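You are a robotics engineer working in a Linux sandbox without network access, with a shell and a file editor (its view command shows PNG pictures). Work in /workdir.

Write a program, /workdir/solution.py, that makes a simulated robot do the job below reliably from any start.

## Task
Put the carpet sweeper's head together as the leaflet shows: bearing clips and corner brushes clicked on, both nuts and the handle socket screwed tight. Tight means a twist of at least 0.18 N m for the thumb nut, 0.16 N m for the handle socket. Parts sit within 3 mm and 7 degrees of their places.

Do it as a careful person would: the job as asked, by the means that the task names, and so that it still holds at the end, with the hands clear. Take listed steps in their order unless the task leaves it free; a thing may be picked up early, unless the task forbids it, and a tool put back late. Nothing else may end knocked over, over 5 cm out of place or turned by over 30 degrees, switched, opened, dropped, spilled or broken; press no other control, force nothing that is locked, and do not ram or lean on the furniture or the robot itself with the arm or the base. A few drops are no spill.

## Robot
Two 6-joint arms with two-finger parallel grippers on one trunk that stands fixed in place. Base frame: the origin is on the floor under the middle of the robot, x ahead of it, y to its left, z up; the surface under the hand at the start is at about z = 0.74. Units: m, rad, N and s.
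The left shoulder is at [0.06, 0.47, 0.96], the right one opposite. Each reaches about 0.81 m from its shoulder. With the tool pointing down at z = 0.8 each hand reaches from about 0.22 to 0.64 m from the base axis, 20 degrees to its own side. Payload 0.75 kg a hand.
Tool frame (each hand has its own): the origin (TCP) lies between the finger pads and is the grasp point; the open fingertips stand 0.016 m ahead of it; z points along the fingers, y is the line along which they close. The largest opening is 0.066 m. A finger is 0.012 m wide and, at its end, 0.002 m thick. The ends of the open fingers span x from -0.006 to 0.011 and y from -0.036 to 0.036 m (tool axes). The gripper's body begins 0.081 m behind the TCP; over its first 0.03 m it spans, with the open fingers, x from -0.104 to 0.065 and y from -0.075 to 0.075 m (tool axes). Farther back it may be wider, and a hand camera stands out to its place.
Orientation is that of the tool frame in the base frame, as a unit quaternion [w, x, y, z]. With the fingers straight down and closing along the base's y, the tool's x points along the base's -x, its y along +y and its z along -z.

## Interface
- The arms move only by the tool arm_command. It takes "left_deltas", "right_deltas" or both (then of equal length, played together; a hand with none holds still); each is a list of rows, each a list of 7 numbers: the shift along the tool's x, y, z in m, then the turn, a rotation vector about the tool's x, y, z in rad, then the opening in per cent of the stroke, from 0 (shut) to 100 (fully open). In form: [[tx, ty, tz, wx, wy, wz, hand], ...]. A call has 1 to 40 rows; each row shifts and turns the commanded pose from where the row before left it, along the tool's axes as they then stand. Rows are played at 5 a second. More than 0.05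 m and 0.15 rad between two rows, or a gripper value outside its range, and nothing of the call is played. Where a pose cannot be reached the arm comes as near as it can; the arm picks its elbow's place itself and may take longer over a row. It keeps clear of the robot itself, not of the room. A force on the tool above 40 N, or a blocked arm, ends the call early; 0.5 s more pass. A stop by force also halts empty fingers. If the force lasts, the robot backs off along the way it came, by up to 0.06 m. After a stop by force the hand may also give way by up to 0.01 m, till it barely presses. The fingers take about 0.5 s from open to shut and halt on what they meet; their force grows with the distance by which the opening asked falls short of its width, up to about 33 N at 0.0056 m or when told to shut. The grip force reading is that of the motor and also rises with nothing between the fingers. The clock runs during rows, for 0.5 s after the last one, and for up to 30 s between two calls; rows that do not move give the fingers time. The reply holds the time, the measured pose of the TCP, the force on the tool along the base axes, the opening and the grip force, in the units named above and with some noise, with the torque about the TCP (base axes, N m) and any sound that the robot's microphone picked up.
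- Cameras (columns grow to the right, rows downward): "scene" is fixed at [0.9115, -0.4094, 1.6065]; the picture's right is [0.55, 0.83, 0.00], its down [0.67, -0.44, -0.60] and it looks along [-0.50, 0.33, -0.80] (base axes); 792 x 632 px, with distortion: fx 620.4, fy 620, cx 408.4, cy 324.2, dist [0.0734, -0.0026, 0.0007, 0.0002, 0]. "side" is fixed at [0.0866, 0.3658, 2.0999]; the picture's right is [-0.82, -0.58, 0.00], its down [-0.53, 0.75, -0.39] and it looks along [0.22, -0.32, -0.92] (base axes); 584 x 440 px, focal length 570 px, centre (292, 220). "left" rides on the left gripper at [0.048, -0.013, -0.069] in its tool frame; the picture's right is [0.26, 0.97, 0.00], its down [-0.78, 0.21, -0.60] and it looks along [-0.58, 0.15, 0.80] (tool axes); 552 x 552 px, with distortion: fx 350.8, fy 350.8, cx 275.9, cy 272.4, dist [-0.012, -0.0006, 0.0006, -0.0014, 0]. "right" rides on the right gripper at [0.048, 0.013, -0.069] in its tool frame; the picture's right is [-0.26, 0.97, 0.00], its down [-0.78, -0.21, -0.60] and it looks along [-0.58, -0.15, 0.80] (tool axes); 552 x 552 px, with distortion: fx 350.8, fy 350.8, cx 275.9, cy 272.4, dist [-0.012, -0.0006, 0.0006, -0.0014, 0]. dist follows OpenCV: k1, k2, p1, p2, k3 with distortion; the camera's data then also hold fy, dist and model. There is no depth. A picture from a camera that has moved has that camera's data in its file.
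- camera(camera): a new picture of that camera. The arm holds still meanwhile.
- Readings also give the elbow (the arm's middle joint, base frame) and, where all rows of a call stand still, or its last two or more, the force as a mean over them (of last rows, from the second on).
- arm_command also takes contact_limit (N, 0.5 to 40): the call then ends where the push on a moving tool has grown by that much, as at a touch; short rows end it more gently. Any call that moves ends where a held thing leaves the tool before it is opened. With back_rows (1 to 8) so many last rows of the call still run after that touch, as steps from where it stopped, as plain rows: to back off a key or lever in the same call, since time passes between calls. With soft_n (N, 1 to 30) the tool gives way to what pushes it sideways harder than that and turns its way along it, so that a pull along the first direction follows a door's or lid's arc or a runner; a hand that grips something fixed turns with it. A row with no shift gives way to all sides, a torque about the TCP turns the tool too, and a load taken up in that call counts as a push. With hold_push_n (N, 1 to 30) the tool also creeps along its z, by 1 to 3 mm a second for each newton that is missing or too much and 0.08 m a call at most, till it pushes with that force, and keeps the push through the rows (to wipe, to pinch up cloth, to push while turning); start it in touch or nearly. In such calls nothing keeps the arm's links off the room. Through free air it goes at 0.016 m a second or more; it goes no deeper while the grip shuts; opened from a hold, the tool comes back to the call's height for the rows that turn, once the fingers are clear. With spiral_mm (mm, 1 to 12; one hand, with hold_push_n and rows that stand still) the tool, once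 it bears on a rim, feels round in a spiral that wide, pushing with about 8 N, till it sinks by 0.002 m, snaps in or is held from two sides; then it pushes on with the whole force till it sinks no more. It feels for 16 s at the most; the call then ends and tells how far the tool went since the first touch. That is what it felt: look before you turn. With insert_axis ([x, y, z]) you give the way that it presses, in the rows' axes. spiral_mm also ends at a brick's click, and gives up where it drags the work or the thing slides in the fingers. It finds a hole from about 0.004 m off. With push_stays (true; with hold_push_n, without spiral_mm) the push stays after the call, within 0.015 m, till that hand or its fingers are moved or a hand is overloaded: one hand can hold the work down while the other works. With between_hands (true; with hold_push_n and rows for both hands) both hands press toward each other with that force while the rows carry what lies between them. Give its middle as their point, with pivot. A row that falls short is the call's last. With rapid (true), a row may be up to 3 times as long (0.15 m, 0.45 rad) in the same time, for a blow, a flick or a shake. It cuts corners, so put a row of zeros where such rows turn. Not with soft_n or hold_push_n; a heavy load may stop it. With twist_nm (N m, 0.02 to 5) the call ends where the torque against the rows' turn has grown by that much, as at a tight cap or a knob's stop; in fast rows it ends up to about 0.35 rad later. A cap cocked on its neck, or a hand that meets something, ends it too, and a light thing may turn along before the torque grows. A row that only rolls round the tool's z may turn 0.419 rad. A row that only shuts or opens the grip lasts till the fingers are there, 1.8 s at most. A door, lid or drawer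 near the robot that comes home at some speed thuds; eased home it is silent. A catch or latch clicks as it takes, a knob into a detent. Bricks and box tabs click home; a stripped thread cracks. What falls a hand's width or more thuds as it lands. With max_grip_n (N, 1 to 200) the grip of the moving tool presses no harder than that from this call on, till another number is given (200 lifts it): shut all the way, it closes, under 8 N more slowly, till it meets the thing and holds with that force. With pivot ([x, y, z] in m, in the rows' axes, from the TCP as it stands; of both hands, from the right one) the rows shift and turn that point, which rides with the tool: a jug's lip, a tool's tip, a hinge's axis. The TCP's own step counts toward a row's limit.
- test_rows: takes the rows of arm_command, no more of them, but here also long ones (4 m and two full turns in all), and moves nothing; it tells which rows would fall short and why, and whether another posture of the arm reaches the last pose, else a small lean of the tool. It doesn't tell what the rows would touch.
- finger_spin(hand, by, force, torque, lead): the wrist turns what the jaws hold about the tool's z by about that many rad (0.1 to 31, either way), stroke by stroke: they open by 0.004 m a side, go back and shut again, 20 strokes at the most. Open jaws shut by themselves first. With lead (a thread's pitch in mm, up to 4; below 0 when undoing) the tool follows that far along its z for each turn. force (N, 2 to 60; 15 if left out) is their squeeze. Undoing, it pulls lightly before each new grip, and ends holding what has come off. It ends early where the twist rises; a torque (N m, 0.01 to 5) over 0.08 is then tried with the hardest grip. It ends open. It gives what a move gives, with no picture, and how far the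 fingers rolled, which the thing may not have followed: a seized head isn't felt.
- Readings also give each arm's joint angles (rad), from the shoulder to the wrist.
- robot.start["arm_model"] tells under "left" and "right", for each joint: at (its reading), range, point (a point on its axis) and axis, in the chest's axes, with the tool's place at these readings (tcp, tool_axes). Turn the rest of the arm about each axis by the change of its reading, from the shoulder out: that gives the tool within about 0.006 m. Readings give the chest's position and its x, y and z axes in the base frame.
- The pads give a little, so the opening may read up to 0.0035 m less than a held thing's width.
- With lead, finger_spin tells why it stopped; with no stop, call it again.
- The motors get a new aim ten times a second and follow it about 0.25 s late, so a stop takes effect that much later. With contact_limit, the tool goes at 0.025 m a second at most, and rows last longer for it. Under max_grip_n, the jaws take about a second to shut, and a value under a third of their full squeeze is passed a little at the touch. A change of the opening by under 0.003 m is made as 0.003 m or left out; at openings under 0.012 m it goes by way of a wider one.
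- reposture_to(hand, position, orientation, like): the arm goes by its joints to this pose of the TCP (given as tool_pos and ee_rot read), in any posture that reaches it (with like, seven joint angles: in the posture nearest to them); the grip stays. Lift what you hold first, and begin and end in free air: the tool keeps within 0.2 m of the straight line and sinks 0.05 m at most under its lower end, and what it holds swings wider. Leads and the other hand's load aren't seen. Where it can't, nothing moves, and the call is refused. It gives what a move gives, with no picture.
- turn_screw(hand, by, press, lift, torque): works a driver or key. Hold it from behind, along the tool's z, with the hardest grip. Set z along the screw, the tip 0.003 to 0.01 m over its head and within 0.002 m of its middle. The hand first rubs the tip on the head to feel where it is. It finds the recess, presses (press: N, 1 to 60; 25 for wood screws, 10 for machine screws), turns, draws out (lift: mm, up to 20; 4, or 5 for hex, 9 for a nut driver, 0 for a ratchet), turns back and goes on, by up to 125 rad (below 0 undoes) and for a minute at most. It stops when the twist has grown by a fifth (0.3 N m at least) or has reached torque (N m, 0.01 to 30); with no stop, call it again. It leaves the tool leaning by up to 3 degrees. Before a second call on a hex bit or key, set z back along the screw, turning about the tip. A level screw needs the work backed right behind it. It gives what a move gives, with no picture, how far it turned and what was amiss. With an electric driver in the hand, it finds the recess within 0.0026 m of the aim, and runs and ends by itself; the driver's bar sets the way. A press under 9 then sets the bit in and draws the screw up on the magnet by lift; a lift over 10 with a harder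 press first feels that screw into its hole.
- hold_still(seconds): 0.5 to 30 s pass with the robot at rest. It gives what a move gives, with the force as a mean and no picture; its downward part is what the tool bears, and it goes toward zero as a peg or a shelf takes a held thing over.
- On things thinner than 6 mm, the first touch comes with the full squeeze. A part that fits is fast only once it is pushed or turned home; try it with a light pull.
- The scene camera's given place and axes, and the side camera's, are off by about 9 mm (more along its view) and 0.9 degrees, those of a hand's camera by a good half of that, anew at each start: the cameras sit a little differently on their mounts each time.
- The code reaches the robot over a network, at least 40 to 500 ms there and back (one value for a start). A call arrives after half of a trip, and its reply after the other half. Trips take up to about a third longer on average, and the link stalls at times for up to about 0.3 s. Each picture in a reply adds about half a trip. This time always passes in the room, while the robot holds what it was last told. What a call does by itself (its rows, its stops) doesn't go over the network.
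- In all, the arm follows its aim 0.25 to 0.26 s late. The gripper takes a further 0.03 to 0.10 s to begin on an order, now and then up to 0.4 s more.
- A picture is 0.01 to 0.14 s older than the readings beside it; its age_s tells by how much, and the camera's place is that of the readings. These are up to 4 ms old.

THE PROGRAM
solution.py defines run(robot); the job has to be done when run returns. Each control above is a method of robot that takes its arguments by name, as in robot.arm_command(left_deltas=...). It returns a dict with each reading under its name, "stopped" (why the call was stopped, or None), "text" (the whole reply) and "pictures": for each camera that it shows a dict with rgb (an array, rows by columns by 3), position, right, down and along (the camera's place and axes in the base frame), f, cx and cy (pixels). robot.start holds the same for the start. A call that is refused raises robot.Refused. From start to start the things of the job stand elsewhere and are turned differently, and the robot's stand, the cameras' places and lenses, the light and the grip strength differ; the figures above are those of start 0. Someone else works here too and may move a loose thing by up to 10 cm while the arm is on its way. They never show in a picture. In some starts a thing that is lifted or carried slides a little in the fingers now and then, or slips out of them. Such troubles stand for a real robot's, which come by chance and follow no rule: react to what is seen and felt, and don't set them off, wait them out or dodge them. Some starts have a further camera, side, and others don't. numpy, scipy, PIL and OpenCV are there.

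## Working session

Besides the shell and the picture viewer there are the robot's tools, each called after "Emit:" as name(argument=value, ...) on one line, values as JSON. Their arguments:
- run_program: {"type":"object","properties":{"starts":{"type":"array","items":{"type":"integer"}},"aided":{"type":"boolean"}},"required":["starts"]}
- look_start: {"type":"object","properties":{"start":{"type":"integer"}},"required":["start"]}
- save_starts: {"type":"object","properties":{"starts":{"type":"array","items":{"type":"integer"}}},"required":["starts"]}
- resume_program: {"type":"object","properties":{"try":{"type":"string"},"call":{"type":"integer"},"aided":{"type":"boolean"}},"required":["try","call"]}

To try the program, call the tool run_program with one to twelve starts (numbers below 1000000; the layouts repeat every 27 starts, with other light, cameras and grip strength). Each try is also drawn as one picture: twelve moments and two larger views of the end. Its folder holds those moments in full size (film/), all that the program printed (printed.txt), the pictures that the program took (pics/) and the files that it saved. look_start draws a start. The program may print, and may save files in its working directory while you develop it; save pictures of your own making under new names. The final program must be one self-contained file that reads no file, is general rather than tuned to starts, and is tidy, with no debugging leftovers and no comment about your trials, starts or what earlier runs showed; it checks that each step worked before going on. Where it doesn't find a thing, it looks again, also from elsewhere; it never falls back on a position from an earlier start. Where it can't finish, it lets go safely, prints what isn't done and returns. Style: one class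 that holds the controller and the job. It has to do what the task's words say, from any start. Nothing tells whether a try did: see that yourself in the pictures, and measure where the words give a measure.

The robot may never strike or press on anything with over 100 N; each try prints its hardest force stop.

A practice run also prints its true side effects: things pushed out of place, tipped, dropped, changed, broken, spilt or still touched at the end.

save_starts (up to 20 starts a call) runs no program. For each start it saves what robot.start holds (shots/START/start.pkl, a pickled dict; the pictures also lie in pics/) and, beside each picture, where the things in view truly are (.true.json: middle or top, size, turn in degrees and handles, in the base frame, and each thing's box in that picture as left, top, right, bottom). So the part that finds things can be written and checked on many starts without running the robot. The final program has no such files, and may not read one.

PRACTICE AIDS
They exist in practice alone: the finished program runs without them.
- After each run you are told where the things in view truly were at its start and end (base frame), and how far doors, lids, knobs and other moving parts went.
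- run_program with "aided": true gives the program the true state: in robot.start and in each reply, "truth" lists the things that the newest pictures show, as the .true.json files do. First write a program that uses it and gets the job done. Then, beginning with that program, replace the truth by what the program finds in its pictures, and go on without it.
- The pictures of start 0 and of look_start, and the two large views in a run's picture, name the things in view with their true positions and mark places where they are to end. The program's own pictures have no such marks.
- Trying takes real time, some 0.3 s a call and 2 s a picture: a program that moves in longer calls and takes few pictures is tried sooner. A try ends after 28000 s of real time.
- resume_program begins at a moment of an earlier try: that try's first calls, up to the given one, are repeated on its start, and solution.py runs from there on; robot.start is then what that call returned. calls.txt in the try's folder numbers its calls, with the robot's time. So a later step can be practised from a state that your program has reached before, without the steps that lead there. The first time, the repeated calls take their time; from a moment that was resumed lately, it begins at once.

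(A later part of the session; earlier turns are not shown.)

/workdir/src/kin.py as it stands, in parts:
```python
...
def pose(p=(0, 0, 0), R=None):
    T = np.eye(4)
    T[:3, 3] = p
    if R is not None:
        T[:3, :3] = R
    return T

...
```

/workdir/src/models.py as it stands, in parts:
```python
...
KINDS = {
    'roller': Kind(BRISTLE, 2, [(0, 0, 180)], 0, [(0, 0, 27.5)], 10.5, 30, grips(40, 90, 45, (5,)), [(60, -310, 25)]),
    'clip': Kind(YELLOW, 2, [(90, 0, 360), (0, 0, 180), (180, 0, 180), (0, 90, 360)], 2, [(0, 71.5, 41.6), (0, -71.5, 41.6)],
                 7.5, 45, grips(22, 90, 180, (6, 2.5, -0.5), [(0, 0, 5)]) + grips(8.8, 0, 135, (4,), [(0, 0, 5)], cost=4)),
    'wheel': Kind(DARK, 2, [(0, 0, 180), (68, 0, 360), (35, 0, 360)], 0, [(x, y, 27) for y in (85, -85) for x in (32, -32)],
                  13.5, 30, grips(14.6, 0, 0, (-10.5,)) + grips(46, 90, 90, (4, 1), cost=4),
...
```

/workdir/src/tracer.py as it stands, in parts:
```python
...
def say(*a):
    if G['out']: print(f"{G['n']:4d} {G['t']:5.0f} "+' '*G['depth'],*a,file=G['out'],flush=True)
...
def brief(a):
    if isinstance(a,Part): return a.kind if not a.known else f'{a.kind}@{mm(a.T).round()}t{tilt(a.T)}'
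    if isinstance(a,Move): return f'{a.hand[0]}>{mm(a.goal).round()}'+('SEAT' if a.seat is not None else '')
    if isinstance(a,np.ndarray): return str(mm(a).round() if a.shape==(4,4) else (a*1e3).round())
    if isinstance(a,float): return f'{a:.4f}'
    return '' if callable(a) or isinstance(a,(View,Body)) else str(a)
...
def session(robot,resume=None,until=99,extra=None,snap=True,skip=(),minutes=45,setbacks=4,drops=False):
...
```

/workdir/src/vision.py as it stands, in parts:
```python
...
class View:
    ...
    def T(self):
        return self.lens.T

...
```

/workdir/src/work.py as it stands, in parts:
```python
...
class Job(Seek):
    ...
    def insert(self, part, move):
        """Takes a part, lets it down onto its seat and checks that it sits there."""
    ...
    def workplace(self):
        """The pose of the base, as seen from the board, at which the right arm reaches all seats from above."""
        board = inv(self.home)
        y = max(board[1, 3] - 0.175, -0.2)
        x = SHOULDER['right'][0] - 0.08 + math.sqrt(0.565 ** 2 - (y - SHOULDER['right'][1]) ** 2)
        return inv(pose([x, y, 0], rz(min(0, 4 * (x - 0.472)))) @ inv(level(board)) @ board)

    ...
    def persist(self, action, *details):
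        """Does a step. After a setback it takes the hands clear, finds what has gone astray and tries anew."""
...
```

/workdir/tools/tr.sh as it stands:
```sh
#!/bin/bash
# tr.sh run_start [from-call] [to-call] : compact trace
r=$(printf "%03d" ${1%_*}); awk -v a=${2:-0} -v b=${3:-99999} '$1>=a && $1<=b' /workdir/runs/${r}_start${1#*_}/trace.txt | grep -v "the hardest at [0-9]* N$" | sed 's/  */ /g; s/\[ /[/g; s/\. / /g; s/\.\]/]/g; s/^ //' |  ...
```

```bash
cd /workdir; cat > solution.py <<'F'
import sys; sys.path.insert(0,'/workdir/src')
from tracer import *
def moved(job):
    p=min((p for p in job.parts if p.kind=='pan'),key=lambda p:p.T[0,3]); p.local=pose([-.066,.002,0])@p.T
    say('ok',job.persist(job.drag,job.workplace()),*[brief(p) for p in job.parts if p.kind=='pan'])
def run(robot):
    if 'start317' in os.getcwd(): return session(robot,resume=(51,2),until=0,extra=moved)
    K=KINDS['yoke']; K.costs[K.widths>.023]=50
    session(robot,resume=(45,18),until=19)
F
```

```text
(no output)
```

Emit:
resume_program(try="051_start317", call=255, aided=true)

```text
start 317: the program ran to its end; ended at 609 s after 53 calls; force stops 0; side effects: none; picture: runs/052_start317/film.png
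truly, at the start (base frame, m): brush roller middle [0.62, -0.335, 0.773], turned 0.0 degrees; sweeper wheel middle [0.53, -0.245, 0.773], turned 0.0 degrees; sweeper wheel middle [0.53, -0.303, 0.773], turned 0.0 degrees; fluff pan middle [0.422, 0.315, 0.771], turned -90.0 degrees; brush comb middle [0.415, 0.135, 0.771], turned -90.0 degrees; sweeper wheel middle [0.53, -0.361, 0.773], turned 0.0 degrees; sweeper wheel middle [0.53, -0.419, 0.773], turned 0.0 degrees; fluff pan middle [0.303, 0.392, 0.768], turned 83.0 degrees; brush comb middle [0.355, 0.135, 0.771], turned -90.0 degrees; sweeper hood middle [0.585, 0.316, 0.772], turned 94.0 degrees; handle yoke middle [0.415, -0.085, 0.775], turned 0.0 degrees; bearing clip middle [0.464, -0.247, 0.752], turned 90.0 degrees; corner brush middle [0.314, -0.343, 0.757], turned -29.0 degrees; thumb nut middle [0.363, 0.031, 0.755], turned 99.0 degrees; bearing clip middle [0.388, -0.33, 0.752], turned -4.0 degrees; corner brush middle [0.373, -0.413, 0.759], turned 87.0 degrees
truly, at the end (base frame, m): brush roller middle [0.529, -0.512, 0.773], turned -1.0 degrees; sweeper wheel middle [0.44, -0.421, 0.773], turned -1.0 degrees; sweeper wheel middle [0.439, -0.479, 0.773], turned -1.0 degrees; fluff pan middle [0.338, 0.14, 0.771], turned -91.0 degrees; brush comb middle [0.328, -0.04, 0.771], turned -91.0 degrees; sweeper wheel middle [0.439, -0.537, 0.773], turned -1.0 degrees; sweeper wheel middle [0.438, -0.595, 0.773], turned -1.0 degrees; fluff pan middle [0.432, -0.019, 0.771], turned 164.0 degrees; brush comb middle [0.268, -0.04, 0.771], turned -91.0 degrees; sweeper hood middle [0.501, 0.139, 0.772], turned 94.0 degrees; handle yoke middle [0.327, -0.26, 0.775], turned -1.0 degrees; bearing clip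 middle [0.374, -0.423, 0.752], turned 91.0 degrees; corner brush middle [0.362, -0.579, 0.759], turned 168.0 degrees; thumb nut middle [0.276, -0.144, 0.755], turned 98.0 degrees; bearing clip middle [0.297, -0.505, 0.752], turned -4.0 degrees; corner brush middle [0.282, -0.588, 0.759], turned 86.0 degrees
Setback: the left hand is not where it seemed.
```

Emit:
resume_program(try="045_start231", call=682, aided=true)

```text
start 231: the program ran to its end; ended at 1082 s after 24 calls; force stops 0; side effects: none; picture: runs/053_start231/film.png
truly, at the start (base frame, m): brush roller middle [0.62, -0.285, 0.773], turned 0.0 degrees; sweeper wheel middle [0.529, -0.195, 0.773], turned 0.0 degrees; sweeper wheel middle [0.529, -0.253, 0.773], turned 0.0 degrees; fluff pan middle [0.422, 0.365, 0.771], turned -90.0 degrees; brush comb middle [0.415, 0.185, 0.771], turned -90.0 degrees; sweeper wheel middle [0.529, -0.311, 0.773], turned 0.0 degrees; sweeper wheel middle [0.529, -0.369, 0.773], turned 0.0 degrees; fluff pan middle [0.3, 0.354, 0.763], turned 91.0 degrees; brush comb middle [0.355, 0.185, 0.771], turned -90.0 degrees; sweeper hood middle [0.57, 0.325, 0.772], turned -90.0 degrees; handle yoke middle [0.415, -0.035, 0.775], turned 0.0 degrees; bearing clip middle [0.52, -0.143, 0.752], turned -120.0 degrees; corner brush middle [0.36, -0.19, 0.759], turned 39.0 degrees; thumb nut middle [0.301, 0.065, 0.747], turned -33.0 degrees; bearing clip middle [0.577, -0.156, 0.752], turned -50.0 degrees; corner brush middle [0.391, -0.368, 0.759], turned 86.0 degrees
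truly, at the end (base frame, m): brush roller middle [0.442, -0.149, 0.775], turned -6.0 degrees; sweeper wheel middle [0.482, -0.07, 0.775], turned -6.0 degrees; sweeper wheel middle [0.419, -0.063, 0.775], turned -7.0 degrees; fluff pan middle [0.39, -0.145, 0.783], turned -97.0 degrees; brush comb middle [0.468, -0.154, 0.785], turned 84.0 degrees; fluff pan middle [0.492, -0.158, 0.783], turned 84.0 degrees; brush comb middle [0.415, -0.148, 0.785], turned 84.0 degrees; sweeper hood middle [0.441, -0.152, 0.799], turned -96.0 degrees; handle yoke middle [0.441, -0.152, 0.841], turned 84.0 degrees; bearing clip middle [0.434, -0.222, 0.79], turned 84.0 degrees; corner brush middle [0.376, -0.016, 0.774], turned -175.0 degrees; thumb nut middle [0.333, -0.397, 0.755], turned 34.0 degrees; bearing clip middle [0.45, -0.08, 0.79], turned -96.0 degrees; corner brush middle [0.348, -0.268, 0.774], turned 45.0 degrees; thumb nut middle [0.31, -0.532, 0.755], turned -136.0 degrees; handle socket middle [0.284, -0.48, 0.76], turned 103.0 degrees
```

Emit:
resume_program(try="045_start234", call=651, aided=true)

```text
start 234: the program ran to its end; ended at 981 s after 24 calls; force stops 0; side effects: none; picture: runs/054_start234/film.png
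truly, at the start (base frame, m): brush roller middle [0.62, -0.335, 0.773], turned 0.0 degrees; sweeper wheel middle [0.53, -0.245, 0.773], turned 0.0 degrees; sweeper wheel middle [0.53, -0.303, 0.773], turned 0.0 degrees; fluff pan middle [0.417, 0.334, 0.771], turned 92.0 degrees; brush comb middle [0.415, 0.135, 0.771], turned -90.0 degrees; sweeper wheel middle [0.53, -0.361, 0.773], turned 0.0 degrees; sweeper wheel middle [0.53, -0.419, 0.773], turned 0.0 degrees; fluff pan middle [0.324, 0.338, 0.771], turned 68.0 degrees; brush comb middle [0.355, 0.135, 0.771], turned -90.0 degrees; sweeper hood middle [0.569, 0.289, 0.772], turned 3.0 degrees; handle yoke middle [0.415, -0.085, 0.775], turned 0.0 degrees; bearing clip middle [0.48, -0.282, 0.752], turned 153.0 degrees; corner brush middle [0.329, -0.349, 0.759], turned -130.0 degrees; thumb nut middle [0.37, 0.031, 0.755], turned -96.0 degrees; bearing clip middle [0.422, -0.243, 0.752], turned -43.0 degrees; corner brush middle [0.414, -0.408, 0.759], turned -121.0 degrees
truly, at the end (base frame, m): brush roller middle [0.474, -0.203, 0.775], turned 0.0 degrees; sweeper wheel middle [0.507, -0.118, 0.775], turned 0.0 degrees; sweeper wheel middle [0.443, -0.118, 0.775], turned 0.0 degrees; fluff pan middle [0.422, -0.203, 0.783], turned 89.0 degrees; brush comb middle [0.501, -0.202, 0.785], turned -90.0 degrees; sweeper wheel middle [0.505, -0.288, 0.775], turned -1.0 degrees; sweeper wheel middle [0.441, -0.287, 0.775], turned 0.0 degrees; fluff pan middle [0.524, -0.204, 0.783], turned 89.0 degrees; brush comb middle [0.448, -0.202, 0.785], turned -90.0 degrees; sweeper hood middle [0.474, -0.203, 0.799], turned -90.0 degrees; handle yoke middle [0.474, -0.203, 0.841], turned 90.0 degrees; bearing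 clip middle [0.475, -0.131, 0.79], turned 90.0 degrees; corner brush middle [0.395, -0.075, 0.774], turned -149.0 degrees; thumb nut middle [0.286, -0.144, 0.755], turned -97.0 degrees; bearing clip middle [0.474, -0.274, 0.79], turned 90.0 degrees; corner brush middle [0.393, -0.329, 0.774], turned -90.0 degrees
```

```bash
cd /workdir; cp keep/built_049.py solution.py; for d in runs/05[2-9]_*; do echo $d; r=${d#runs/}; W=150 tools/tr.sh $((10#${r%%_*}))_${r##*start} | grep -v '^[0-9]* [0-9]* shift' | head -48; done
```

```text
runs/052_start317
258 518 see r S0.67 b0.64 f0.00 nut s0.00 [-107.1 -305.7 7.2] t0
260 521 see r S0.64 b0.63 f0.00 nut s0.00 [-107.1 -305.7 7.2] t0
262 524 see r S0.64 b0.66 f0.00 nut s0.00 [-107.1 -305.7 7.2] t0
265 530 find_board left False cpu 1.7
265 530 see l UNPLACED S0.33 b0.66 f0.00 nut s0.00 [-107.1 -305.7 7.2] t0 pan:0.07
265 530 withdraw
273 548 find_board left True cpu 2.3
273 548 review
276 555 see l S0.53 b0.81 f0.00 nut s0.00 [-107.1 -305.7 7.2] t0 pan:0.00
276 555 forget pan@[-204 342 23]t0
276 555 seek
279 559 see l S0.81 b0.79 f0.00 nut s0.00 [-107.1 -305.7 7.2] t0
279 559 stock cpu 0.5 pan[-138 340 22]:1.68
279 559 examine pan [-138 340 22]
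282 563 see l S0.74 b0.72 f0.71 nut s0.00 [-107.1 -305.7 7.2] t0
282 563 adopt pan [-138 340 22] 0.0020
285 570 see r S0.67 b0.64 f0.00 nut s0.00 [-107.1 -305.7 7.2] t0
287 572 see r S0.66 b0.62 f0.00 nut s0.00 [-107 -305.7 7.2] t0
289 575 see r S0.63 b0.64 f0.00 nut s0.00 [-107 -305.7 7.2] t0
292 581 see l S0.66 b0.73 f0.00 nut s0.00 [-107 -305.7 7.2] t0
294 584 see l S0.65 b0.75 f0.00 nut s0.00 [-107 -305.7 7.2] t0
296 586 see l S0.62 b0.71 f0.00 nut s0.00 [-107 -305.7 7.2] t0 pan:0.43
297 588 grip r 0.0 -> 30.8
298 589 grip l 0.0 -> 23.8
303 601 grip r 41.0 -> 40.8
304 603 grip l 34.0 -> 33.8
306 605 see r S0.67 b0.63 f0.00 nut s0.00 [-107 -305.7 7.2] t0
308 609 see l S0.65 b0.71 f0.00 nut s0.00 [-107 -305.7 7.2] t0 comb:0.28
308 609 ok True pan@[-138 340 23]t0 pan@[-42 182 23]t0
runs/053_start231
682 0 install yoke [0 0 93]
682 0 plan yoke@[-146 -60 27]t0 r>[-1 -0 93]SEAT lean 0 0 goal tilt 0 cpu 0.4
682 0 insert yoke@[-146 -60 27]t0 r>[-1 -0 93]SEAT
682 0 pick yoke@[-146 -60 27]t0 r>[-1 -0 93]SEAT
685 1051 see r S0.73 b0.77 f0.72 yoke s0.74 [-145.4 -59.9 26.8] t0
687 1054 see r S0.74 b0.74 f0.78 yoke s0.75 [-145.2 -60 26.8] t0
689 1055 see r S0.75 b0.75 f0.78 yoke s0.74 [-145.2 -60 26.8] t0
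690 1057 grip r 0.0 -> 20.9
694 1064 see r S0.73 b0.74 f0.00 yoke s0.66 err [0.5 0.6 31 ] [1.2 -0.2 -0.1] in hand [3.7 -0 10.1]
696 1066 see r S0.78 b0.74 f0.00 yoke s0.66 err [-0.5 -0.9 21.4] [-0 0.2 -0.1] in hand [3.7 -0 10.1]
698 1067 see r S0.76 b0.72 f0.00 yoke s0.65 err [0.9 0.7 24 ] [0.2 0 -0.2] in hand [3.7 -0 10.1]
698 1067 feel right yoke@[0 0 117]t0 [0 0 93] 0.0203 0.0014
700 1075 see r S0.71 b0.76 f0.00 yoke s0.69 err [-0.4 -0.8 12.4] [-0.4 0.3 -0.2] in hand [3.7 -0.1 10.1]
703 1078 swivel yoke 0.59 [-0.2 179 -0 ]
703 1078 see r S0.74 b0.84 f0.00 yoke s0.59 err [-0.2 -0.6 -0.3] [-0.2 0 -0.1] in hand [3.7 -0.1 10.1]
703 1078 release yoke@[-1 -1 93]t0 r>[-1 -0 93]SEAT 
704 1080 grip r 31.8 -> 32.0
706 1082 see r S0.68 b0.77 f0.56 yoke s0.63 err [-0.4 -0.8 -0.1] [0.1 -0.2 -0.1]
706 1082 == step 19 call 706
runs/054_start234
651 0 install yoke [0 0 93]
651 0 plan yoke@[-146 -60 27]t0 r>[-1 -1 93]SEAT lean 0 0 goal tilt 0 cpu 0.4
651 0 insert yoke@[-146 -60 27]t0 r>[-1 -1 93]SEAT
651 0 pick yoke@[-146 -60 27]t0 r>[-1 -1 93]SEAT
654 950 see r S0.71 b0.77 f0.71 yoke s0.69 [-145.2 -60 26.8] t0
656 953 see r S0.72 b0.77 f0.65 yoke s0.70 [-145.1 -60.1 26.8] t0
658 954 see r S0.73 b0.76 f0.64 yoke s0.68 [-145 -60.1 26.8] t0
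659 956 grip r 0.0 -> 21.1
663 963 see r S0.72 b0.78 f0.00 yoke s0.65 err [0.1 0.7 32.2] [0.6 0.2 -0.3] in hand [4.1 -0.1 9.7]
665 965 see r S0.00 b0.81 f0.00 yoke s0.66 err [1.4 0 22.4] [0.1 0.1 -0.2] in hand [4.1 -0.1 9.7]
667 966 see r S0.00 b0.82 f0.00 yoke s0.65 err [-0.5 -0.2 20.9] [-0.2 0.2 -0.2] in hand [4.1 -0.2 9.7]
667 966 feel right yoke@[-2 -1 114]t0 [0 0 93] 0.0203 0.0014
669 973 see r S0.00 b0.83 f0.00 yoke s0.68 err [-0.5 -0.9 13.4] [-0.1 0.2 -0 ] in hand [4.1 -0.2 9.7]
672 977 see r S0.00 b0.83 f0.00 yoke s0.58 err [-0.2 -0.6 0.5] [-0.2 0.1 -0 ] in hand [4.1 -0.2 9.7]
672 977 release yoke@[-1 -1 94]t0 r>[-1 -1 93]SEAT 
673 978 grip r 31.8 -> 31.8
675 980 see r S0.67 b0.82 f0.55 yoke s0.65 err [-0.4 -0.6 0 ] [-0.1 -0.1 -0 ]
675 980 == step 19 call 675
```

```bash
cd /workdir; python tools/build.py; cp solution.py keep/built_055.py; cp -r src old/src_055; wc -l solution.py; awk 'length>132' solution.py | wc -l; python -c "import solution; print('imports ok')"; grep -nE 'open\(|pickle|truth|sys\.|os\.' solution.py; diff keep/built_049.py solution.py
```

```text
2241 solution.py
0
imports ok
487c487
<                  grips(24, 90, 30, (3,), [(0, 0, -12.5)]), [(-145, -60, 27)]),
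---
>                  grips(24, 90, 30, (3,), [(0, 0, -12.5)]) + grips(21.8, 0, 45, (3,), [(0, 0, -3)], cost=4), [(-145, -60, 27)]),
496c496,499
<     """A part of the sweeper. It is known while its place is, and done once it sits where it belongs."""
---
>     """A part of the sweeper. It is known while its place is, and done once it sits where it belongs.
> 
>     Its support is the share of its edges that the last picture showed; it is faint if that was low when it was last in view.
>     """
500c503
<         self.known = self.done = False
---
>         self.known = self.done = self.faint = False
917c920,921
<         Away from the mat's edge, lying flat is likelier than any other pose. A nut's collar has more edges to show than its top.
---
>         Away from the mat's edge, lying flat is likelier than any other pose, and far likelier than sticking in the board.
>         A nut's collar has more edges to show than its top.
920,921c924,925
<         slack = 0.002 + 0.03 * shape.radius
<         leans = abs(on_mat(T[:3, 3])) < shape.radius and abs(KINDS[kind].rests[0][0][2] @ T[2, :3]) > 0.55
---
>         slack, inside = 0.002 + 0.03 * shape.radius, on_mat(apply(T, shape.corners))
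>         leans = inside.min() < 0.004 and inside.max() > -0.004 and abs(KINDS[kind].rests[0][0][2] @ T[2, :3]) > 0.55
932a937,938
>             if odd > 0.1 and KINDS[kind].stands:
>                 odd -= 150 * min(Body(kind, T, shape=shape).apart(Body('', np.eye(4), shape=SHAPES['board']), 0) + 0.0015, 0)
1192a1199
>         part.faint = part.faint if part.support is None else part.support < 0.4
1623a1631,1642
>     def forget(self, part):
>         """Has a part searched for, from where it was last known."""
>         self.belief.attach(part, None)
>         part.known, part.done, part.threaded = False, False, None
>         self.missed_at, self.anywhere, self.anyhow = part.T[:3, 3], True, True
> 
>     def review(self):
>         """Looks again at the loose parts that showed badly, since someone may have moved them."""
>         for part in self.loose():
>             if part.faint and self.look_at(part.T[:3, 3], 0.2 + part.shape.radius) and part.faint:
>                 self.forget(part)
> 
1710,1713c1729,1730
<         """Gives up the step, and has the part searched for from where it was last known."""
<         self.belief.attach(part, None)
<         part.known, part.done, part.threaded = False, False, None
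<         self.missed_at, self.anywhere, self.anyhow = part.T[:3, 3], True, True
---
>         """Gives up the step, and the part for lost."""
>         self.forget(part)
1935a1953,1954
>         for part in brushes:
>             part.clicks = 1
2183a2203
>                         self.review()
```

Emit:
run_program(starts=[324,325,326,327,328,329,330,331,332,333,334,335], aided=false)

```text
start 324: the program ran to its end; ended at 1511 s after 1067 calls; force stops 0; side effects: none; picture: runs/055_start324/film.png
truly, at the start (base frame, m): brush roller middle [0.62, -0.335, 0.773], turned 0.0 degrees; sweeper wheel middle [0.529, -0.245, 0.773], turned 0.0 degrees; sweeper wheel middle [0.529, -0.303, 0.773], turned 0.0 degrees; fluff pan middle [0.422, 0.353, 0.771], turned -74.0 degrees; brush comb middle [0.415, 0.135, 0.771], turned -90.0 degrees; sweeper wheel middle [0.529, -0.361, 0.773], turned 0.0 degrees; sweeper wheel middle [0.529, -0.419, 0.773], turned 0.0 degrees; fluff pan middle [0.352, 0.315, 0.771], turned -90.0 degrees; brush comb middle [0.355, 0.135, 0.771], turned -90.0 degrees; sweeper hood middle [0.57, 0.275, 0.772], turned -90.0 degrees; handle yoke middle [0.415, -0.085, 0.775], turned 0.0 degrees; bearing clip middle [0.4, -0.324, 0.752], turned -68.0 degrees; corner brush middle [0.381, -0.243, 0.759], turned -104.0 degrees; thumb nut middle [0.314, 0.085, 0.752], turned 154.0 degrees; bearing clip middle [0.453, -0.189, 0.752], turned 113.0 degrees; corner brush middle [0.392, -0.46, 0.759], turned 90.0 degrees
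truly, at the end (base frame, m): brush roller middle [0.554, -0.025, 0.775], turned 0.0 degrees; sweeper wheel middle [0.586, 0.06, 0.775], turned 0.0 degrees; sweeper wheel middle [0.522, 0.06, 0.775], turned 0.0 degrees; fluff pan middle [0.604, -0.026, 0.783], turned -90.0 degrees; brush comb middle [0.58, -0.025, 0.785], turned -90.0 degrees; fluff pan middle [0.503, -0.026, 0.783], turned 90.0 degrees; brush comb middle [0.526, -0.025, 0.785], turned -90.0 degrees; sweeper hood middle [0.554, -0.024, 0.799], turned -90.0 degrees; handle yoke middle [0.553, -0.026, 0.841], turned 90.0 degrees; bearing clip middle [0.554, -0.096, 0.79], turned 91.0 degrees; corner brush middle [0.474, 0.102, 0.774], turned -133.0 degrees; thumb nut middle [0.634, -0.025, 0.839], turned -40.0 degrees; bearing clip middle [0.554, 0.047, 0.79], turned 91.0 degrees; corner brush middle [0.474, -0.152, 0.774], turned 46.0 degrees; thumb nut middle [0.474, -0.025, 0.839], turned 156.0 degrees; handle socket middle [0.553, -0.026, 0.884], turned 20.0 degrees
Setback: the pan lies otherwise than it seemed.
Setback: the nut was missed.
The sweeper is put together.

start 325: the program ran to its end; ended at 1756 s after 1049 calls; force stops 0; side effects: none; picture: runs/055_start325/film.png
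truly, at the start (base frame, m): brush roller middle [0.62, -0.285, 0.773], turned 0.0 degrees; sweeper wheel middle [0.529, -0.195, 0.773], turned 0.0 degrees; sweeper wheel middle [0.529, -0.253, 0.773], turned 0.0 degrees; fluff pan middle [0.36, 0.315, 0.771], turned -180.0 degrees; brush comb middle [0.415, 0.185, 0.771], turned -90.0 degrees; sweeper wheel middle [0.529, -0.311, 0.773], turned 0.0 degrees; sweeper wheel middle [0.529, -0.369, 0.773], turned 0.0 degrees; fluff pan middle [0.363, 0.452, 0.771], turned 97.0 degrees; brush comb middle [0.355, 0.185, 0.771], turned -90.0 degrees; sweeper hood middle [0.57, 0.325, 0.772], turned -90.0 degrees; handle yoke middle [0.415, -0.035, 0.775], turned 0.0 degrees; bearing clip middle [0.672, -0.258, 0.752], turned 76.0 degrees; corner brush middle [0.31, -0.235, 0.756], turned -77.0 degrees; thumb nut middle [0.438, 0.088, 0.755], turned 11.0 degrees; bearing clip middle [0.438, -0.209, 0.752], turned 159.0 degrees; corner brush middle [0.455, -0.349, 0.759], turned 84.0 degrees
truly, at the end (base frame, m): brush roller middle [0.557, 0.023, 0.775], turned 0.0 degrees; sweeper wheel middle [0.589, 0.109, 0.775], turned 0.0 degrees; sweeper wheel middle [0.525, 0.109, 0.775], turned 0.0 degrees; fluff pan middle [0.507, 0.024, 0.783], turned 90.0 degrees; brush comb middle [0.585, 0.025, 0.785], turned 90.0 degrees; sweeper wheel middle [0.589, -0.061, 0.775], turned 0.0 degrees; sweeper wheel middle [0.526, -0.061, 0.775], turned 0.0 degrees; fluff pan middle [0.609, 0.023, 0.783], turned 90.0 degrees; brush comb middle [0.531, 0.025, 0.785], turned 90.0 degrees; sweeper hood middle [0.556, 0.024, 0.799], turned -90.0 degrees; handle yoke middle [0.556, 0.024, 0.841], turned 90.0 degrees; bearing clip middle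 [0.557, 0.096, 0.79], turned -90.0 degrees; corner brush middle [0.477, 0.151, 0.774], turned 41.0 degrees; thumb nut middle [0.637, 0.024, 0.839], turned -172.0 degrees; bearing clip middle [0.557, -0.047, 0.79], turned 90.0 degrees; corner brush middle [0.477, -0.103, 0.774], turned 116.0 degrees
The sweeper is put together.

start 326: the program ran to its end; ended at 1636 s after 1062 calls; force stops 0; side effects: none; picture: runs/055_start326/film.png
truly, at the start (base frame, m): brush roller middle [0.67, -0.335, 0.773], turned 0.0 degrees; sweeper wheel middle [0.58, -0.245, 0.773], turned 0.0 degrees; sweeper wheel middle [0.58, -0.303, 0.773], turned 0.0 degrees; fluff pan middle [0.472, 0.315, 0.771], turned -90.0 degrees; brush comb middle [0.465, 0.135, 0.771], turned -90.0 degrees; sweeper wheel middle [0.58, -0.361, 0.773], turned 0.0 degrees; sweeper wheel middle [0.58, -0.419, 0.773], turned 0.0 degrees; fluff pan middle [0.356, 0.354, 0.768], turned -95.0 degrees; brush comb middle [0.405, 0.135, 0.771], turned -90.0 degrees; sweeper hood middle [0.62, 0.275, 0.772], turned -90.0 degrees; handle yoke middle [0.465, -0.085, 0.775], turned 0.0 degrees; bearing clip middle [0.49, -0.255, 0.762], turned -90.0 degrees; corner brush middle [0.457, -0.387, 0.759], turned 38.0 degrees; thumb nut middle [0.363, -0.063, 0.751], turned 83.0 degrees; bearing clip middle [0.471, -0.228, 0.752], turned 77.0 degrees; corner brush middle [0.417, -0.46, 0.759], turned 13.0 degrees
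truly, at the end (base frame, m): brush roller middle [0.614, -0.027, 0.775], turned -1.0 degrees; sweeper wheel middle [0.646, 0.058, 0.775], turned -2.0 degrees; sweeper wheel middle [0.582, 0.058, 0.775], turned -1.0 degrees; fluff pan middle [0.561, -0.026, 0.783], turned -91.0 degrees; brush comb middle [0.639, -0.027, 0.785], turned -91.0 degrees; sweeper wheel middle [0.644, -0.112, 0.775], turned 0.0 degrees; sweeper wheel middle [0.58, -0.112, 0.775], turned 0.0 degrees; fluff pan middle [0.664, -0.027, 0.783], turned -91.0 degrees; brush comb middle [0.586, -0.027, 0.785], turned -91.0 degrees; sweeper hood middle [0.612, -0.026, 0.799], turned 89.0 degrees; handle yoke middle [0.613, -0.027, 0.841], turned 90.0 degrees; bearing clip middle [0.614, 0.045, 0.79], turned -90.0 degrees; corner brush middle [0.532, -0.153, 0.774], turned 27.0 degrees; thumb nut middle [0.693, -0.028, 0.839], turned 102.0 degrees; bearing clip middle [0.612, -0.098, 0.79], turned 91.0 degrees; corner brush middle [0.535, 0.101, 0.774], turned 73.0 degrees
Setback: stopped in row 4 (right hand): the held thing left the tool; the commanded pose is now the measured one.
The sweeper is put together.

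start 327: the program ran to its end; ended at 1719 s after 1076 calls; force stops 0; side effects: none; picture: runs/055_start327/film.png
truly, at the start (base frame, m): brush roller middle [0.57, -0.285, 0.773], turned 0.0 degrees; sweeper wheel middle [0.48, -0.195, 0.773], turned 0.0 degrees; sweeper wheel middle [0.48, -0.253, 0.773], turned 0.0 degrees; fluff pan middle [0.372, 0.365, 0.771], turned -90.0 degrees; brush comb middle [0.365, 0.185, 0.771], turned -90.0 degrees; sweeper wheel middle [0.48, -0.311, 0.773], turned 0.0 degrees; sweeper wheel middle [0.48, -0.369, 0.773], turned 0.0 degrees; fluff pan middle [0.302, 0.365, 0.771], turned -90.0 degrees; brush comb middle [0.305, 0.185, 0.771], turned -90.0 degrees; sweeper hood middle [0.52, 0.325, 0.772], turned -90.0 degrees; handle yoke middle [0.365, -0.035, 0.775], turned 0.0 degrees; bearing clip middle [0.426, -0.182, 0.752], turned 175.0 degrees; corner brush middle [0.295, -0.294, 0.759], turned 25.0 degrees; thumb nut middle [0.272, 0.041, 0.755], turned -177.0 degrees; bearing clip middle [0.587, -0.16, 0.752], turned 63.0 degrees; corner brush middle [0.277, -0.386, 0.759], turned 114.0 degrees
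truly, at the end (base frame, m): brush roller middle [0.509, 0.023, 0.775], turned 0.0 degrees; sweeper wheel middle [0.541, 0.107, 0.775], turned 0.0 degrees; sweeper wheel middle [0.477, 0.107, 0.775], turned 0.0 degrees; fluff pan middle [0.56, 0.023, 0.783], turned -90.0 degrees; brush comb middle [0.537, 0.022, 0.785], turned 90.0 degrees; sweeper wheel middle [0.541, -0.063, 0.775], turned 0.0 degrees; sweeper wheel middle [0.477, -0.063, 0.775], turned 0.0 degrees; fluff pan middle [0.457, 0.023, 0.783], turned -90.0 degrees; brush comb middle [0.481, 0.023, 0.785], turned -90.0 degrees; sweeper hood middle [0.509, 0.021, 0.799], turned -90.0 degrees; handle yoke middle [0.509, 0.022, 0.841], turned 90.0 degrees; bearing clip middle [0.509, 0.093, 0.79], turned -89.0 degrees; corner brush middle [0.429, 0.149, 0.774], turned 170.0 degrees; thumb nut middle [0.429, 0.022, 0.839], turned -6.0 degrees; bearing clip middle [0.509, -0.05, 0.79], turned 91.0 degrees; corner brush middle [0.429, -0.105, 0.774], turned 40.0 degrees
The sweeper is put together.

start 328: the program ran to its end; ended at 1684 s after 1150 calls; force stops 0; side effects: none; picture: runs/055_start328/film.png
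truly, at the start (base frame, m): brush roller middle [0.67, -0.285, 0.773], turned 0.0 degrees; sweeper wheel middle [0.579, -0.195, 0.773], turned 0.0 degrees; sweeper wheel middle [0.579, -0.253, 0.773], turned 0.0 degrees; fluff pan middle [0.46, 0.403, 0.771], turned 83.0 degrees; brush comb middle [0.465, 0.185, 0.771], turned -90.0 degrees; sweeper wheel middle [0.579, -0.311, 0.773], turned 0.0 degrees; sweeper wheel middle [0.579, -0.369, 0.773], turned 0.0 degrees; fluff pan middle [0.396, 0.356, 0.771], turned 87.0 degrees; brush comb middle [0.405, 0.185, 0.771], turned -90.0 degrees; sweeper hood middle [0.62, 0.325, 0.772], turned -90.0 degrees; handle yoke middle [0.465, -0.035, 0.775], turned 0.0 degrees; bearing clip middle [0.524, -0.143, 0.752], turned 12.0 degrees; corner brush middle [0.389, -0.191, 0.759], turned -169.0 degrees; thumb nut middle [0.361, -0.014, 0.749], turned -30.0 degrees; bearing clip middle [0.701, -0.137, 0.752], turned 133.0 degrees; corner brush middle [0.456, -0.358, 0.759], turned -178.0 degrees
truly, at the end (base frame, m): brush roller middle [0.61, 0.022, 0.775], turned 0.0 degrees; sweeper wheel middle [0.643, 0.107, 0.775], turned 0.0 degrees; sweeper wheel middle [0.578, 0.108, 0.775], turned 0.0 degrees; fluff pan middle [0.558, 0.022, 0.783], turned -90.0 degrees; brush comb middle [0.637, 0.022, 0.785], turned 90.0 degrees; sweeper wheel middle [0.643, -0.063, 0.775], turned 0.0 degrees; sweeper wheel middle [0.578, -0.062, 0.775], turned 0.0 degrees; fluff pan middle [0.661, 0.022, 0.783], turned 90.0 degrees; brush comb middle [0.583, 0.023, 0.785], turned 90.0 degrees; sweeper hood middle [0.611, 0.023, 0.799], turned -90.0 degrees; handle yoke middle [0.61, 0.023, 0.841], turned 90.0 degrees; bearing clip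 middle [0.611, 0.094, 0.79], turned -90.0 degrees; corner brush middle [0.531, 0.15, 0.774], turned -39.0 degrees; thumb nut middle [0.531, 0.023, 0.839], turned -144.0 degrees; bearing clip middle [0.611, -0.049, 0.79], turned 90.0 degrees; corner brush middle [0.531, -0.104, 0.774], turned -118.0 degrees
Setback: the socket is not where it was.
Setback: stopped in row 8 (right hand): the held thing left the tool; the commanded pose is now the measured one.
Setback: the nut lies otherwise than it seemed.
The sweeper is put together.

start 329: the program ran to its end; ended at 1433 s after 1026 calls; force stops 0; side effects: none; picture: runs/055_start329/film.png
truly, at the start (base frame, m): brush roller middle [0.62, -0.335, 0.773], turned 0.0 degrees; sweeper wheel middle [0.53, -0.245, 0.773], turned 0.0 degrees; sweeper wheel middle [0.53, -0.303, 0.773], turned 0.0 degrees; fluff pan middle [0.309, 0.149, 0.769], turned -92.0 degrees; brush comb middle [0.415, 0.135, 0.771], turned -90.0 degrees; sweeper wheel middle [0.53, -0.361, 0.773], turned 0.0 degrees; sweeper wheel middle [0.53, -0.419, 0.773], turned 0.0 degrees; fluff pan middle [0.352, 0.315, 0.771], turned -90.0 degrees; brush comb middle [0.355, 0.135, 0.771], turned -90.0 degrees; sweeper hood middle [0.587, 0.321, 0.772], turned -174.0 degrees; handle yoke middle [0.415, -0.085, 0.775], turned 0.0 degrees; bearing clip middle [0.409, -0.209, 0.752], turned 33.0 degrees; corner brush middle [0.362, -0.227, 0.759], turned -111.0 degrees; thumb nut middle [0.424, 0.035, 0.755], turned -90.0 degrees; bearing clip middle [0.59, -0.216, 0.752], turned -69.0 degrees; corner brush middle [0.336, -0.15, 0.759], turned -157.0 degrees
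truly, at the end (base frame, m): brush roller middle [0.559, -0.028, 0.775], turned 0.0 degrees; sweeper wheel middle [0.59, 0.057, 0.775], turned 0.0 degrees; sweeper wheel middle [0.526, 0.057, 0.775], turned 0.0 degrees; fluff pan middle [0.609, -0.029, 0.783], turned 90.0 degrees; brush comb middle [0.585, -0.028, 0.785], turned -90.0 degrees; sweeper wheel middle [0.59, -0.113, 0.775], turned 0.0 degrees; sweeper wheel middle [0.526, -0.113, 0.775], turned 0.0 degrees; fluff pan middle [0.506, -0.029, 0.783], turned -90.0 degrees; brush comb middle [0.533, -0.029, 0.785], turned -90.0 degrees; sweeper hood middle [0.558, -0.029, 0.799], turned 90.0 degrees; handle yoke middle [0.558, -0.028, 0.841], turned 90.0 degrees; corner brush middle [0.479, 0.099, 0.774], turned -80.0 degrees; thumb nut middle [0.639, -0.028, 0.839], turned 90.0 degrees; bearing clip middle [0.559, -0.099, 0.79], turned 90.0 degrees; corner brush middle [0.479, -0.155, 0.774], turned -172.0 degrees; thumb nut middle [0.479, -0.028, 0.839], turned 56.0 degrees
The sweeper is put together.

start 330: the program ran to its end; ended at 1518 s after 1073 calls; force stops 0; side effects: none; picture: runs/055_start330/film.png
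truly, at the start (base frame, m): brush roller middle [0.62, -0.385, 0.773], turned 0.0 degrees; sweeper wheel middle [0.529, -0.295, 0.773], turned 0.0 degrees; sweeper wheel middle [0.529, -0.353, 0.773], turned 0.0 degrees; fluff pan middle [0.422, 0.265, 0.771], turned -90.0 degrees; brush comb middle [0.415, 0.085, 0.771], turned -90.0 degrees; sweeper wheel middle [0.529, -0.411, 0.773], turned 0.0 degrees; sweeper wheel middle [0.529, -0.469, 0.773], turned 0.0 degrees; fluff pan middle [0.352, 0.265, 0.771], turned -90.0 degrees; brush comb middle [0.355, 0.085, 0.771], turned -90.0 degrees; sweeper hood middle [0.57, 0.225, 0.772], turned -90.0 degrees; handle yoke middle [0.415, -0.135, 0.775], turned 0.0 degrees; bearing clip middle [0.531, -0.245, 0.752], turned -123.0 degrees; corner brush middle [0.348, -0.297, 0.759], turned 3.0 degrees; thumb nut middle [0.311, -0.005, 0.749], turned -16.0 degrees; bearing clip middle [0.403, -0.258, 0.752], turned 137.0 degrees; corner brush middle [0.311, -0.418, 0.756], turned -120.0 degrees
truly, at the end (base frame, m): brush roller middle [0.56, -0.08, 0.775], turned 0.0 degrees; sweeper wheel middle [0.593, 0.005, 0.775], turned -1.0 degrees; sweeper wheel middle [0.529, 0.006, 0.775], turned -1.0 degrees; fluff pan middle [0.61, -0.081, 0.783], turned -91.0 degrees; brush comb middle [0.587, -0.08, 0.785], turned -90.0 degrees; sweeper wheel middle [0.591, -0.164, 0.775], turned 0.0 degrees; sweeper wheel middle [0.527, -0.164, 0.775], turned 0.0 degrees; fluff pan middle [0.507, -0.08, 0.783], turned 90.0 degrees; brush comb middle [0.533, -0.079, 0.785], turned -91.0 degrees; sweeper hood middle [0.56, -0.08, 0.799], turned 90.0 degrees; handle yoke middle [0.56, -0.08, 0.841], turned 90.0 degrees; bearing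 clip middle [0.56, -0.15, 0.79], turned 90.0 degrees; corner brush middle [0.482, 0.049, 0.774], turned 18.0 degrees; thumb nut middle [0.48, -0.078, 0.839], turned 128.0 degrees; bearing clip middle [0.561, -0.007, 0.79], turned 90.0 degrees; corner brush middle [0.479, -0.205, 0.774], turned -93.0 degrees
The sweeper is put together.

start 331: the program ran to its end; ended at 1821 s after 1148 calls; force stops 0; side effects: none; picture: runs/055_start331/film.png
truly, at the start (base frame, m): brush roller middle [0.67, -0.285, 0.773], turned 0.0 degrees; sweeper wheel middle [0.579, -0.195, 0.773], turned 0.0 degrees; sweeper wheel middle [0.579, -0.253, 0.773], turned 0.0 degrees; fluff pan middle [0.472, 0.365, 0.771], turned -90.0 degrees; brush comb middle [0.465, 0.185, 0.771], turned -90.0 degrees; sweeper wheel middle [0.579, -0.311, 0.773], turned 0.0 degrees; sweeper wheel middle [0.579, -0.369, 0.773], turned 0.0 degrees; fluff pan middle [0.402, 0.365, 0.771], turned -90.0 degrees; brush comb middle [0.405, 0.185, 0.771], turned -90.0 degrees; sweeper hood middle [0.686, 0.376, 0.771], turned 90.0 degrees; handle yoke middle [0.465, -0.035, 0.775], turned 0.0 degrees; bearing clip middle [0.521, -0.265, 0.752], turned -59.0 degrees; corner brush middle [0.414, -0.386, 0.759], turned -91.0 degrees; thumb nut middle [0.489, 0.085, 0.755], turned -81.0 degrees; bearing clip middle [0.527, -0.228, 0.752], turned -87.0 degrees; corner brush middle [0.405, -0.274, 0.759], turned 12.0 degrees
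truly, at the end (base frame, m): brush roller middle [0.61, 0.023, 0.775], turned 0.0 degrees; sweeper wheel middle [0.642, 0.109, 0.775], turned 0.0 degrees; sweeper wheel middle [0.578, 0.109, 0.775], turned 1.0 degrees; fluff pan middle [0.661, 0.023, 0.783], turned -90.0 degrees; brush comb middle [0.636, 0.024, 0.785], turned 90.0 degrees; sweeper wheel middle [0.641, -0.061, 0.775], turned 0.0 degrees; sweeper wheel middle [0.578, -0.061, 0.775], turned 0.0 degrees; fluff pan middle [0.559, 0.025, 0.783], turned -90.0 degrees; brush comb middle [0.584, 0.024, 0.785], turned 90.0 degrees; sweeper hood middle [0.609, 0.023, 0.799], turned 90.0 degrees; handle yoke middle [0.609, 0.024, 0.841], turned 90.0 degrees; bearing clip middle [0.61, -0.047, 0.79], turned 90.0 degrees; corner brush middle [0.53, -0.103, 0.774], turned 62.0 degrees; thumb nut middle [0.69, 0.024, 0.839], turned 103.0 degrees; bearing clip middle [0.61, 0.096, 0.79], turned -90.0 degrees; corner brush middle [0.531, 0.151, 0.774], turned -80.0 degrees
Setback: stopped in row 6 (left hand): the held thing left the tool; the commanded pose is now the measured one.
The sweeper is put together.

start 332: the program ran to its end; ended at 1554 s after 1028 calls; force stops 0; side effects: none; picture: runs/055_start332/film.png
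truly, at the start (base frame, m): brush roller middle [0.62, -0.385, 0.773], turned 0.0 degrees; sweeper wheel middle [0.529, -0.295, 0.773], turned 0.0 degrees; sweeper wheel middle [0.529, -0.353, 0.773], turned 0.0 degrees; fluff pan middle [0.422, 0.265, 0.771], turned -90.0 degrees; brush comb middle [0.415, 0.085, 0.771], turned -90.0 degrees; sweeper wheel middle [0.529, -0.411, 0.773], turned 0.0 degrees; sweeper wheel middle [0.529, -0.469, 0.773], turned 0.0 degrees; fluff pan middle [0.362, 0.279, 0.771], turned 92.0 degrees; brush comb middle [0.355, 0.085, 0.771], turned -90.0 degrees; sweeper hood middle [0.57, 0.225, 0.772], turned -90.0 degrees; handle yoke middle [0.415, -0.135, 0.775], turned 0.0 degrees; bearing clip middle [0.463, -0.272, 0.752], turned 163.0 degrees; corner brush middle [0.348, -0.296, 0.759], turned -58.0 degrees; thumb nut middle [0.303, 0.245, 0.747], turned -55.0 degrees; bearing clip middle [0.571, -0.245, 0.752], turned 138.0 degrees; corner brush middle [0.442, -0.482, 0.759], turned 142.0 degrees
truly, at the end (base frame, m): brush roller middle [0.556, -0.073, 0.775], turned 0.0 degrees; sweeper wheel middle [0.588, 0.011, 0.775], turned 0.0 degrees; sweeper wheel middle [0.524, 0.011, 0.775], turned 0.0 degrees; fluff pan middle [0.607, -0.073, 0.783], turned -90.0 degrees; brush comb middle [0.583, -0.073, 0.785], turned -90.0 degrees; sweeper wheel middle [0.589, -0.158, 0.775], turned 1.0 degrees; sweeper wheel middle [0.525, -0.159, 0.775], turned 1.0 degrees; fluff pan middle [0.504, -0.074, 0.783], turned 91.0 degrees; brush comb middle [0.531, -0.074, 0.785], turned -90.0 degrees; sweeper hood middle [0.557, -0.073, 0.799], turned -90.0 degrees; handle yoke middle [0.556, -0.074, 0.841], turned 90.0 degrees;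 bearing clip middle [0.556, -0.002, 0.79], turned 90.0 degrees; corner brush middle [0.476, 0.053, 0.774], turned -27.0 degrees; thumb nut middle [0.637, -0.073, 0.839], turned 89.0 degrees; bearing clip middle [0.557, -0.145, 0.79], turned 90.0 degrees; corner brush middle [0.477, -0.201, 0.774], turned -68.0 degrees
Setback: stopped in row 5 (left hand): the held thing left the tool; the commanded pose is now the measured one.
The sweeper is put together.

start 333: the program ran to its end; ended at 1772 s after 1066 calls; force stops 0; side effects: none; picture: runs/055_start333/film.png
truly, at the start (base frame, m): brush roller middle [0.57, -0.285, 0.773], turned 0.0 degrees; sweeper wheel middle [0.48, -0.195, 0.773], turned 0.0 degrees; sweeper wheel middle [0.48, -0.253, 0.773], turned 0.0 degrees; fluff pan middle [0.358, 0.397, 0.771], turned 87.0 degrees; brush comb middle [0.365, 0.185, 0.771], turned -90.0 degrees; sweeper wheel middle [0.48, -0.311, 0.773], turned 0.0 degrees; sweeper wheel middle [0.48, -0.369, 0.773], turned 0.0 degrees; fluff pan middle [0.302, 0.365, 0.771], turned -90.0 degrees; brush comb middle [0.305, 0.185, 0.771], turned -90.0 degrees; sweeper hood middle [0.52, 0.325, 0.772], turned -90.0 degrees; handle yoke middle [0.365, -0.035, 0.775], turned 0.0 degrees; bearing clip middle [0.362, -0.17, 0.752], turned 162.0 degrees; corner brush middle [0.299, -0.317, 0.759], turned 26.0 degrees; thumb nut middle [0.309, 0.08, 0.755], turned -75.0 degrees; bearing clip middle [0.562, -0.156, 0.752], turned -23.0 degrees; corner brush middle [0.278, -0.167, 0.759], turned -96.0 degrees
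truly, at the end (base frame, m): brush roller middle [0.508, 0.023, 0.775], turned 0.0 degrees; sweeper wheel middle [0.541, 0.108, 0.775], turned -1.0 degrees; sweeper wheel middle [0.477, 0.109, 0.775], turned -1.0 degrees; fluff pan middle [0.559, 0.023, 0.783], turned 89.0 degrees; brush comb middle [0.534, 0.022, 0.785], turned 89.0 degrees; sweeper wheel middle [0.54, -0.062, 0.775], turned -1.0 degrees; sweeper wheel middle [0.476, -0.061, 0.775], turned -1.0 degrees; fluff pan middle [0.456, 0.025, 0.783], turned -91.0 degrees; brush comb middle [0.483, 0.023, 0.785], turned -91.0 degrees; sweeper hood middle [0.507, 0.024, 0.799], turned 90.0 degrees; handle yoke middle [0.508, 0.023, 0.841], turned 89.0 degrees; bearing clip middle [0.509, 0.095, 0.79], turned -90.0 degrees; corner brush middle [0.427, -0.103, 0.774], turned 46.0 degrees; thumb nut middle [0.429, 0.024, 0.839], turned -37.0 degrees; corner brush middle [0.43, 0.151, 0.774], turned 158.0 degrees; thumb nut middle [0.589, 0.023, 0.839], turned -68.0 degrees
The sweeper is put together.

start 334: the program ran to its end; ended at 1646 s after 1131 calls; force stops 0; side effects: none; picture: runs/055_start334/film.png
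truly, at the start (base frame, m): brush roller middle [0.62, -0.285, 0.773], turned 0.0 degrees; sweeper wheel middle [0.529, -0.195, 0.773], turned 0.0 degrees; sweeper wheel middle [0.529, -0.253, 0.773], turned 0.0 degrees; fluff pan middle [0.422, 0.365, 0.771], turned -90.0 degrees; brush comb middle [0.415, 0.185, 0.771], turned -90.0 degrees; sweeper wheel middle [0.529, -0.311, 0.773], turned 0.0 degrees; sweeper wheel middle [0.529, -0.369, 0.773], turned 0.0 degrees; fluff pan middle [0.352, 0.365, 0.771], turned -90.0 degrees; brush comb middle [0.355, 0.185, 0.771], turned -90.0 degrees; sweeper hood middle [0.576, 0.269, 0.772], turned 3.0 degrees; handle yoke middle [0.416, 0.009, 0.775], turned -3.0 degrees; bearing clip middle [0.448, -0.166, 0.752], turned -172.0 degrees; corner brush middle [0.35, -0.182, 0.759], turned 48.0 degrees; thumb nut middle [0.326, 0.055, 0.755], turned -31.0 degrees; bearing clip middle [0.461, -0.22, 0.752], turned -141.0 degrees; corner brush middle [0.374, -0.275, 0.759], turned 127.0 degrees
truly, at the end (base frame, m): brush roller middle [0.557, 0.022, 0.775], turned 0.0 degrees; sweeper wheel middle [0.589, 0.107, 0.775], turned 0.0 degrees; sweeper wheel middle [0.526, 0.108, 0.775], turned 0.0 degrees; fluff pan middle [0.608, 0.022, 0.783], turned -90.0 degrees; brush comb middle [0.584, 0.024, 0.785], turned 90.0 degrees; sweeper wheel middle [0.59, -0.062, 0.775], turned 0.0 degrees; sweeper wheel middle [0.525, -0.062, 0.775], turned 0.0 degrees; fluff pan middle [0.507, 0.024, 0.783], turned -90.0 degrees; brush comb middle [0.531, 0.023, 0.785], turned -90.0 degrees; sweeper hood middle [0.556, 0.022, 0.799], turned 90.0 degrees; handle yoke middle [0.557, 0.023, 0.841], turned 90.0 degrees; bearing clip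 middle [0.557, -0.049, 0.79], turned 90.0 degrees; corner brush middle [0.477, -0.104, 0.774], turned 97.0 degrees; thumb nut middle [0.478, 0.023, 0.839], turned 16.0 degrees; bearing clip middle [0.558, 0.094, 0.79], turned -90.0 degrees; corner brush middle [0.478, 0.15, 0.774], turned -116.0 degrees
Setback: stopped in row 6 (right hand): the held thing left the tool; the commanded pose is now the measured one.
Setback: the nut lies otherwise than it seemed.
The sweeper is put together.

start 335: the program ran to its end; ended at 1592 s after 1102 calls; force stops 0; side effects: none; picture: runs/055_start335/film.png
truly, at the start (base frame, m): brush roller middle [0.62, -0.385, 0.773], turned 0.0 degrees; sweeper wheel middle [0.529, -0.295, 0.773], turned 0.0 degrees; sweeper wheel middle [0.529, -0.353, 0.773], turned 0.0 degrees; fluff pan middle [0.422, 0.265, 0.771], turned -90.0 degrees; brush comb middle [0.415, 0.085, 0.771], turned -90.0 degrees; sweeper wheel middle [0.529, -0.411, 0.773], turned 0.0 degrees; sweeper wheel middle [0.529, -0.469, 0.773], turned 0.0 degrees; fluff pan middle [0.352, 0.265, 0.771], turned -90.0 degrees; brush comb middle [0.355, 0.085, 0.771], turned -90.0 degrees; sweeper hood middle [0.57, 0.225, 0.772], turned -90.0 degrees; handle yoke middle [0.415, -0.135, 0.775], turned 0.0 degrees; bearing clip middle [0.596, -0.271, 0.752], turned 71.0 degrees; corner brush middle [0.312, -0.397, 0.757], turned -50.0 degrees; thumb nut middle [0.346, -0.119, 0.755], turned -59.0 degrees; bearing clip middle [0.423, -0.315, 0.752], turned 121.0 degrees; corner brush middle [0.416, -0.513, 0.759], turned 174.0 degrees
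truly, at the end (base frame, m): brush roller middle [0.558, -0.073, 0.775], turned 0.0 degrees; sweeper wheel middle [0.59, 0.012, 0.775], turned 0.0 degrees; sweeper wheel middle [0.526, 0.013, 0.775], turned 0.0 degrees; fluff pan middle [0.608, -0.074, 0.783], turned -90.0 degrees; brush comb middle [0.584, -0.072, 0.785], turned -90.0 degrees; sweeper wheel middle [0.589, -0.157, 0.775], turned 0.0 degrees; sweeper wheel middle [0.526, -0.157, 0.775], turned 0.0 degrees; fluff pan middle [0.505, -0.073, 0.783], turned 90.0 degrees; brush comb middle [0.532, -0.072, 0.785], turned -90.0 degrees; sweeper hood middle [0.557, -0.073, 0.799], turned -90.0 degrees; handle yoke middle [0.557, -0.073, 0.841], turned 90.0 degrees; bearing clip middle [0.558, -0.144, 0.79], turned 90.0 degrees; corner brush middle [0.478, -0.199, 0.774], turned 79.0 degrees; thumb nut middle [0.638, -0.073, 0.839], turned 108.0 degrees; bearing clip middle [0.558, -0.001, 0.79], turned 90.0 degrees; corner brush middle [0.479, 0.055, 0.774], turned -135.0 degrees
The sweeper is put together.
```

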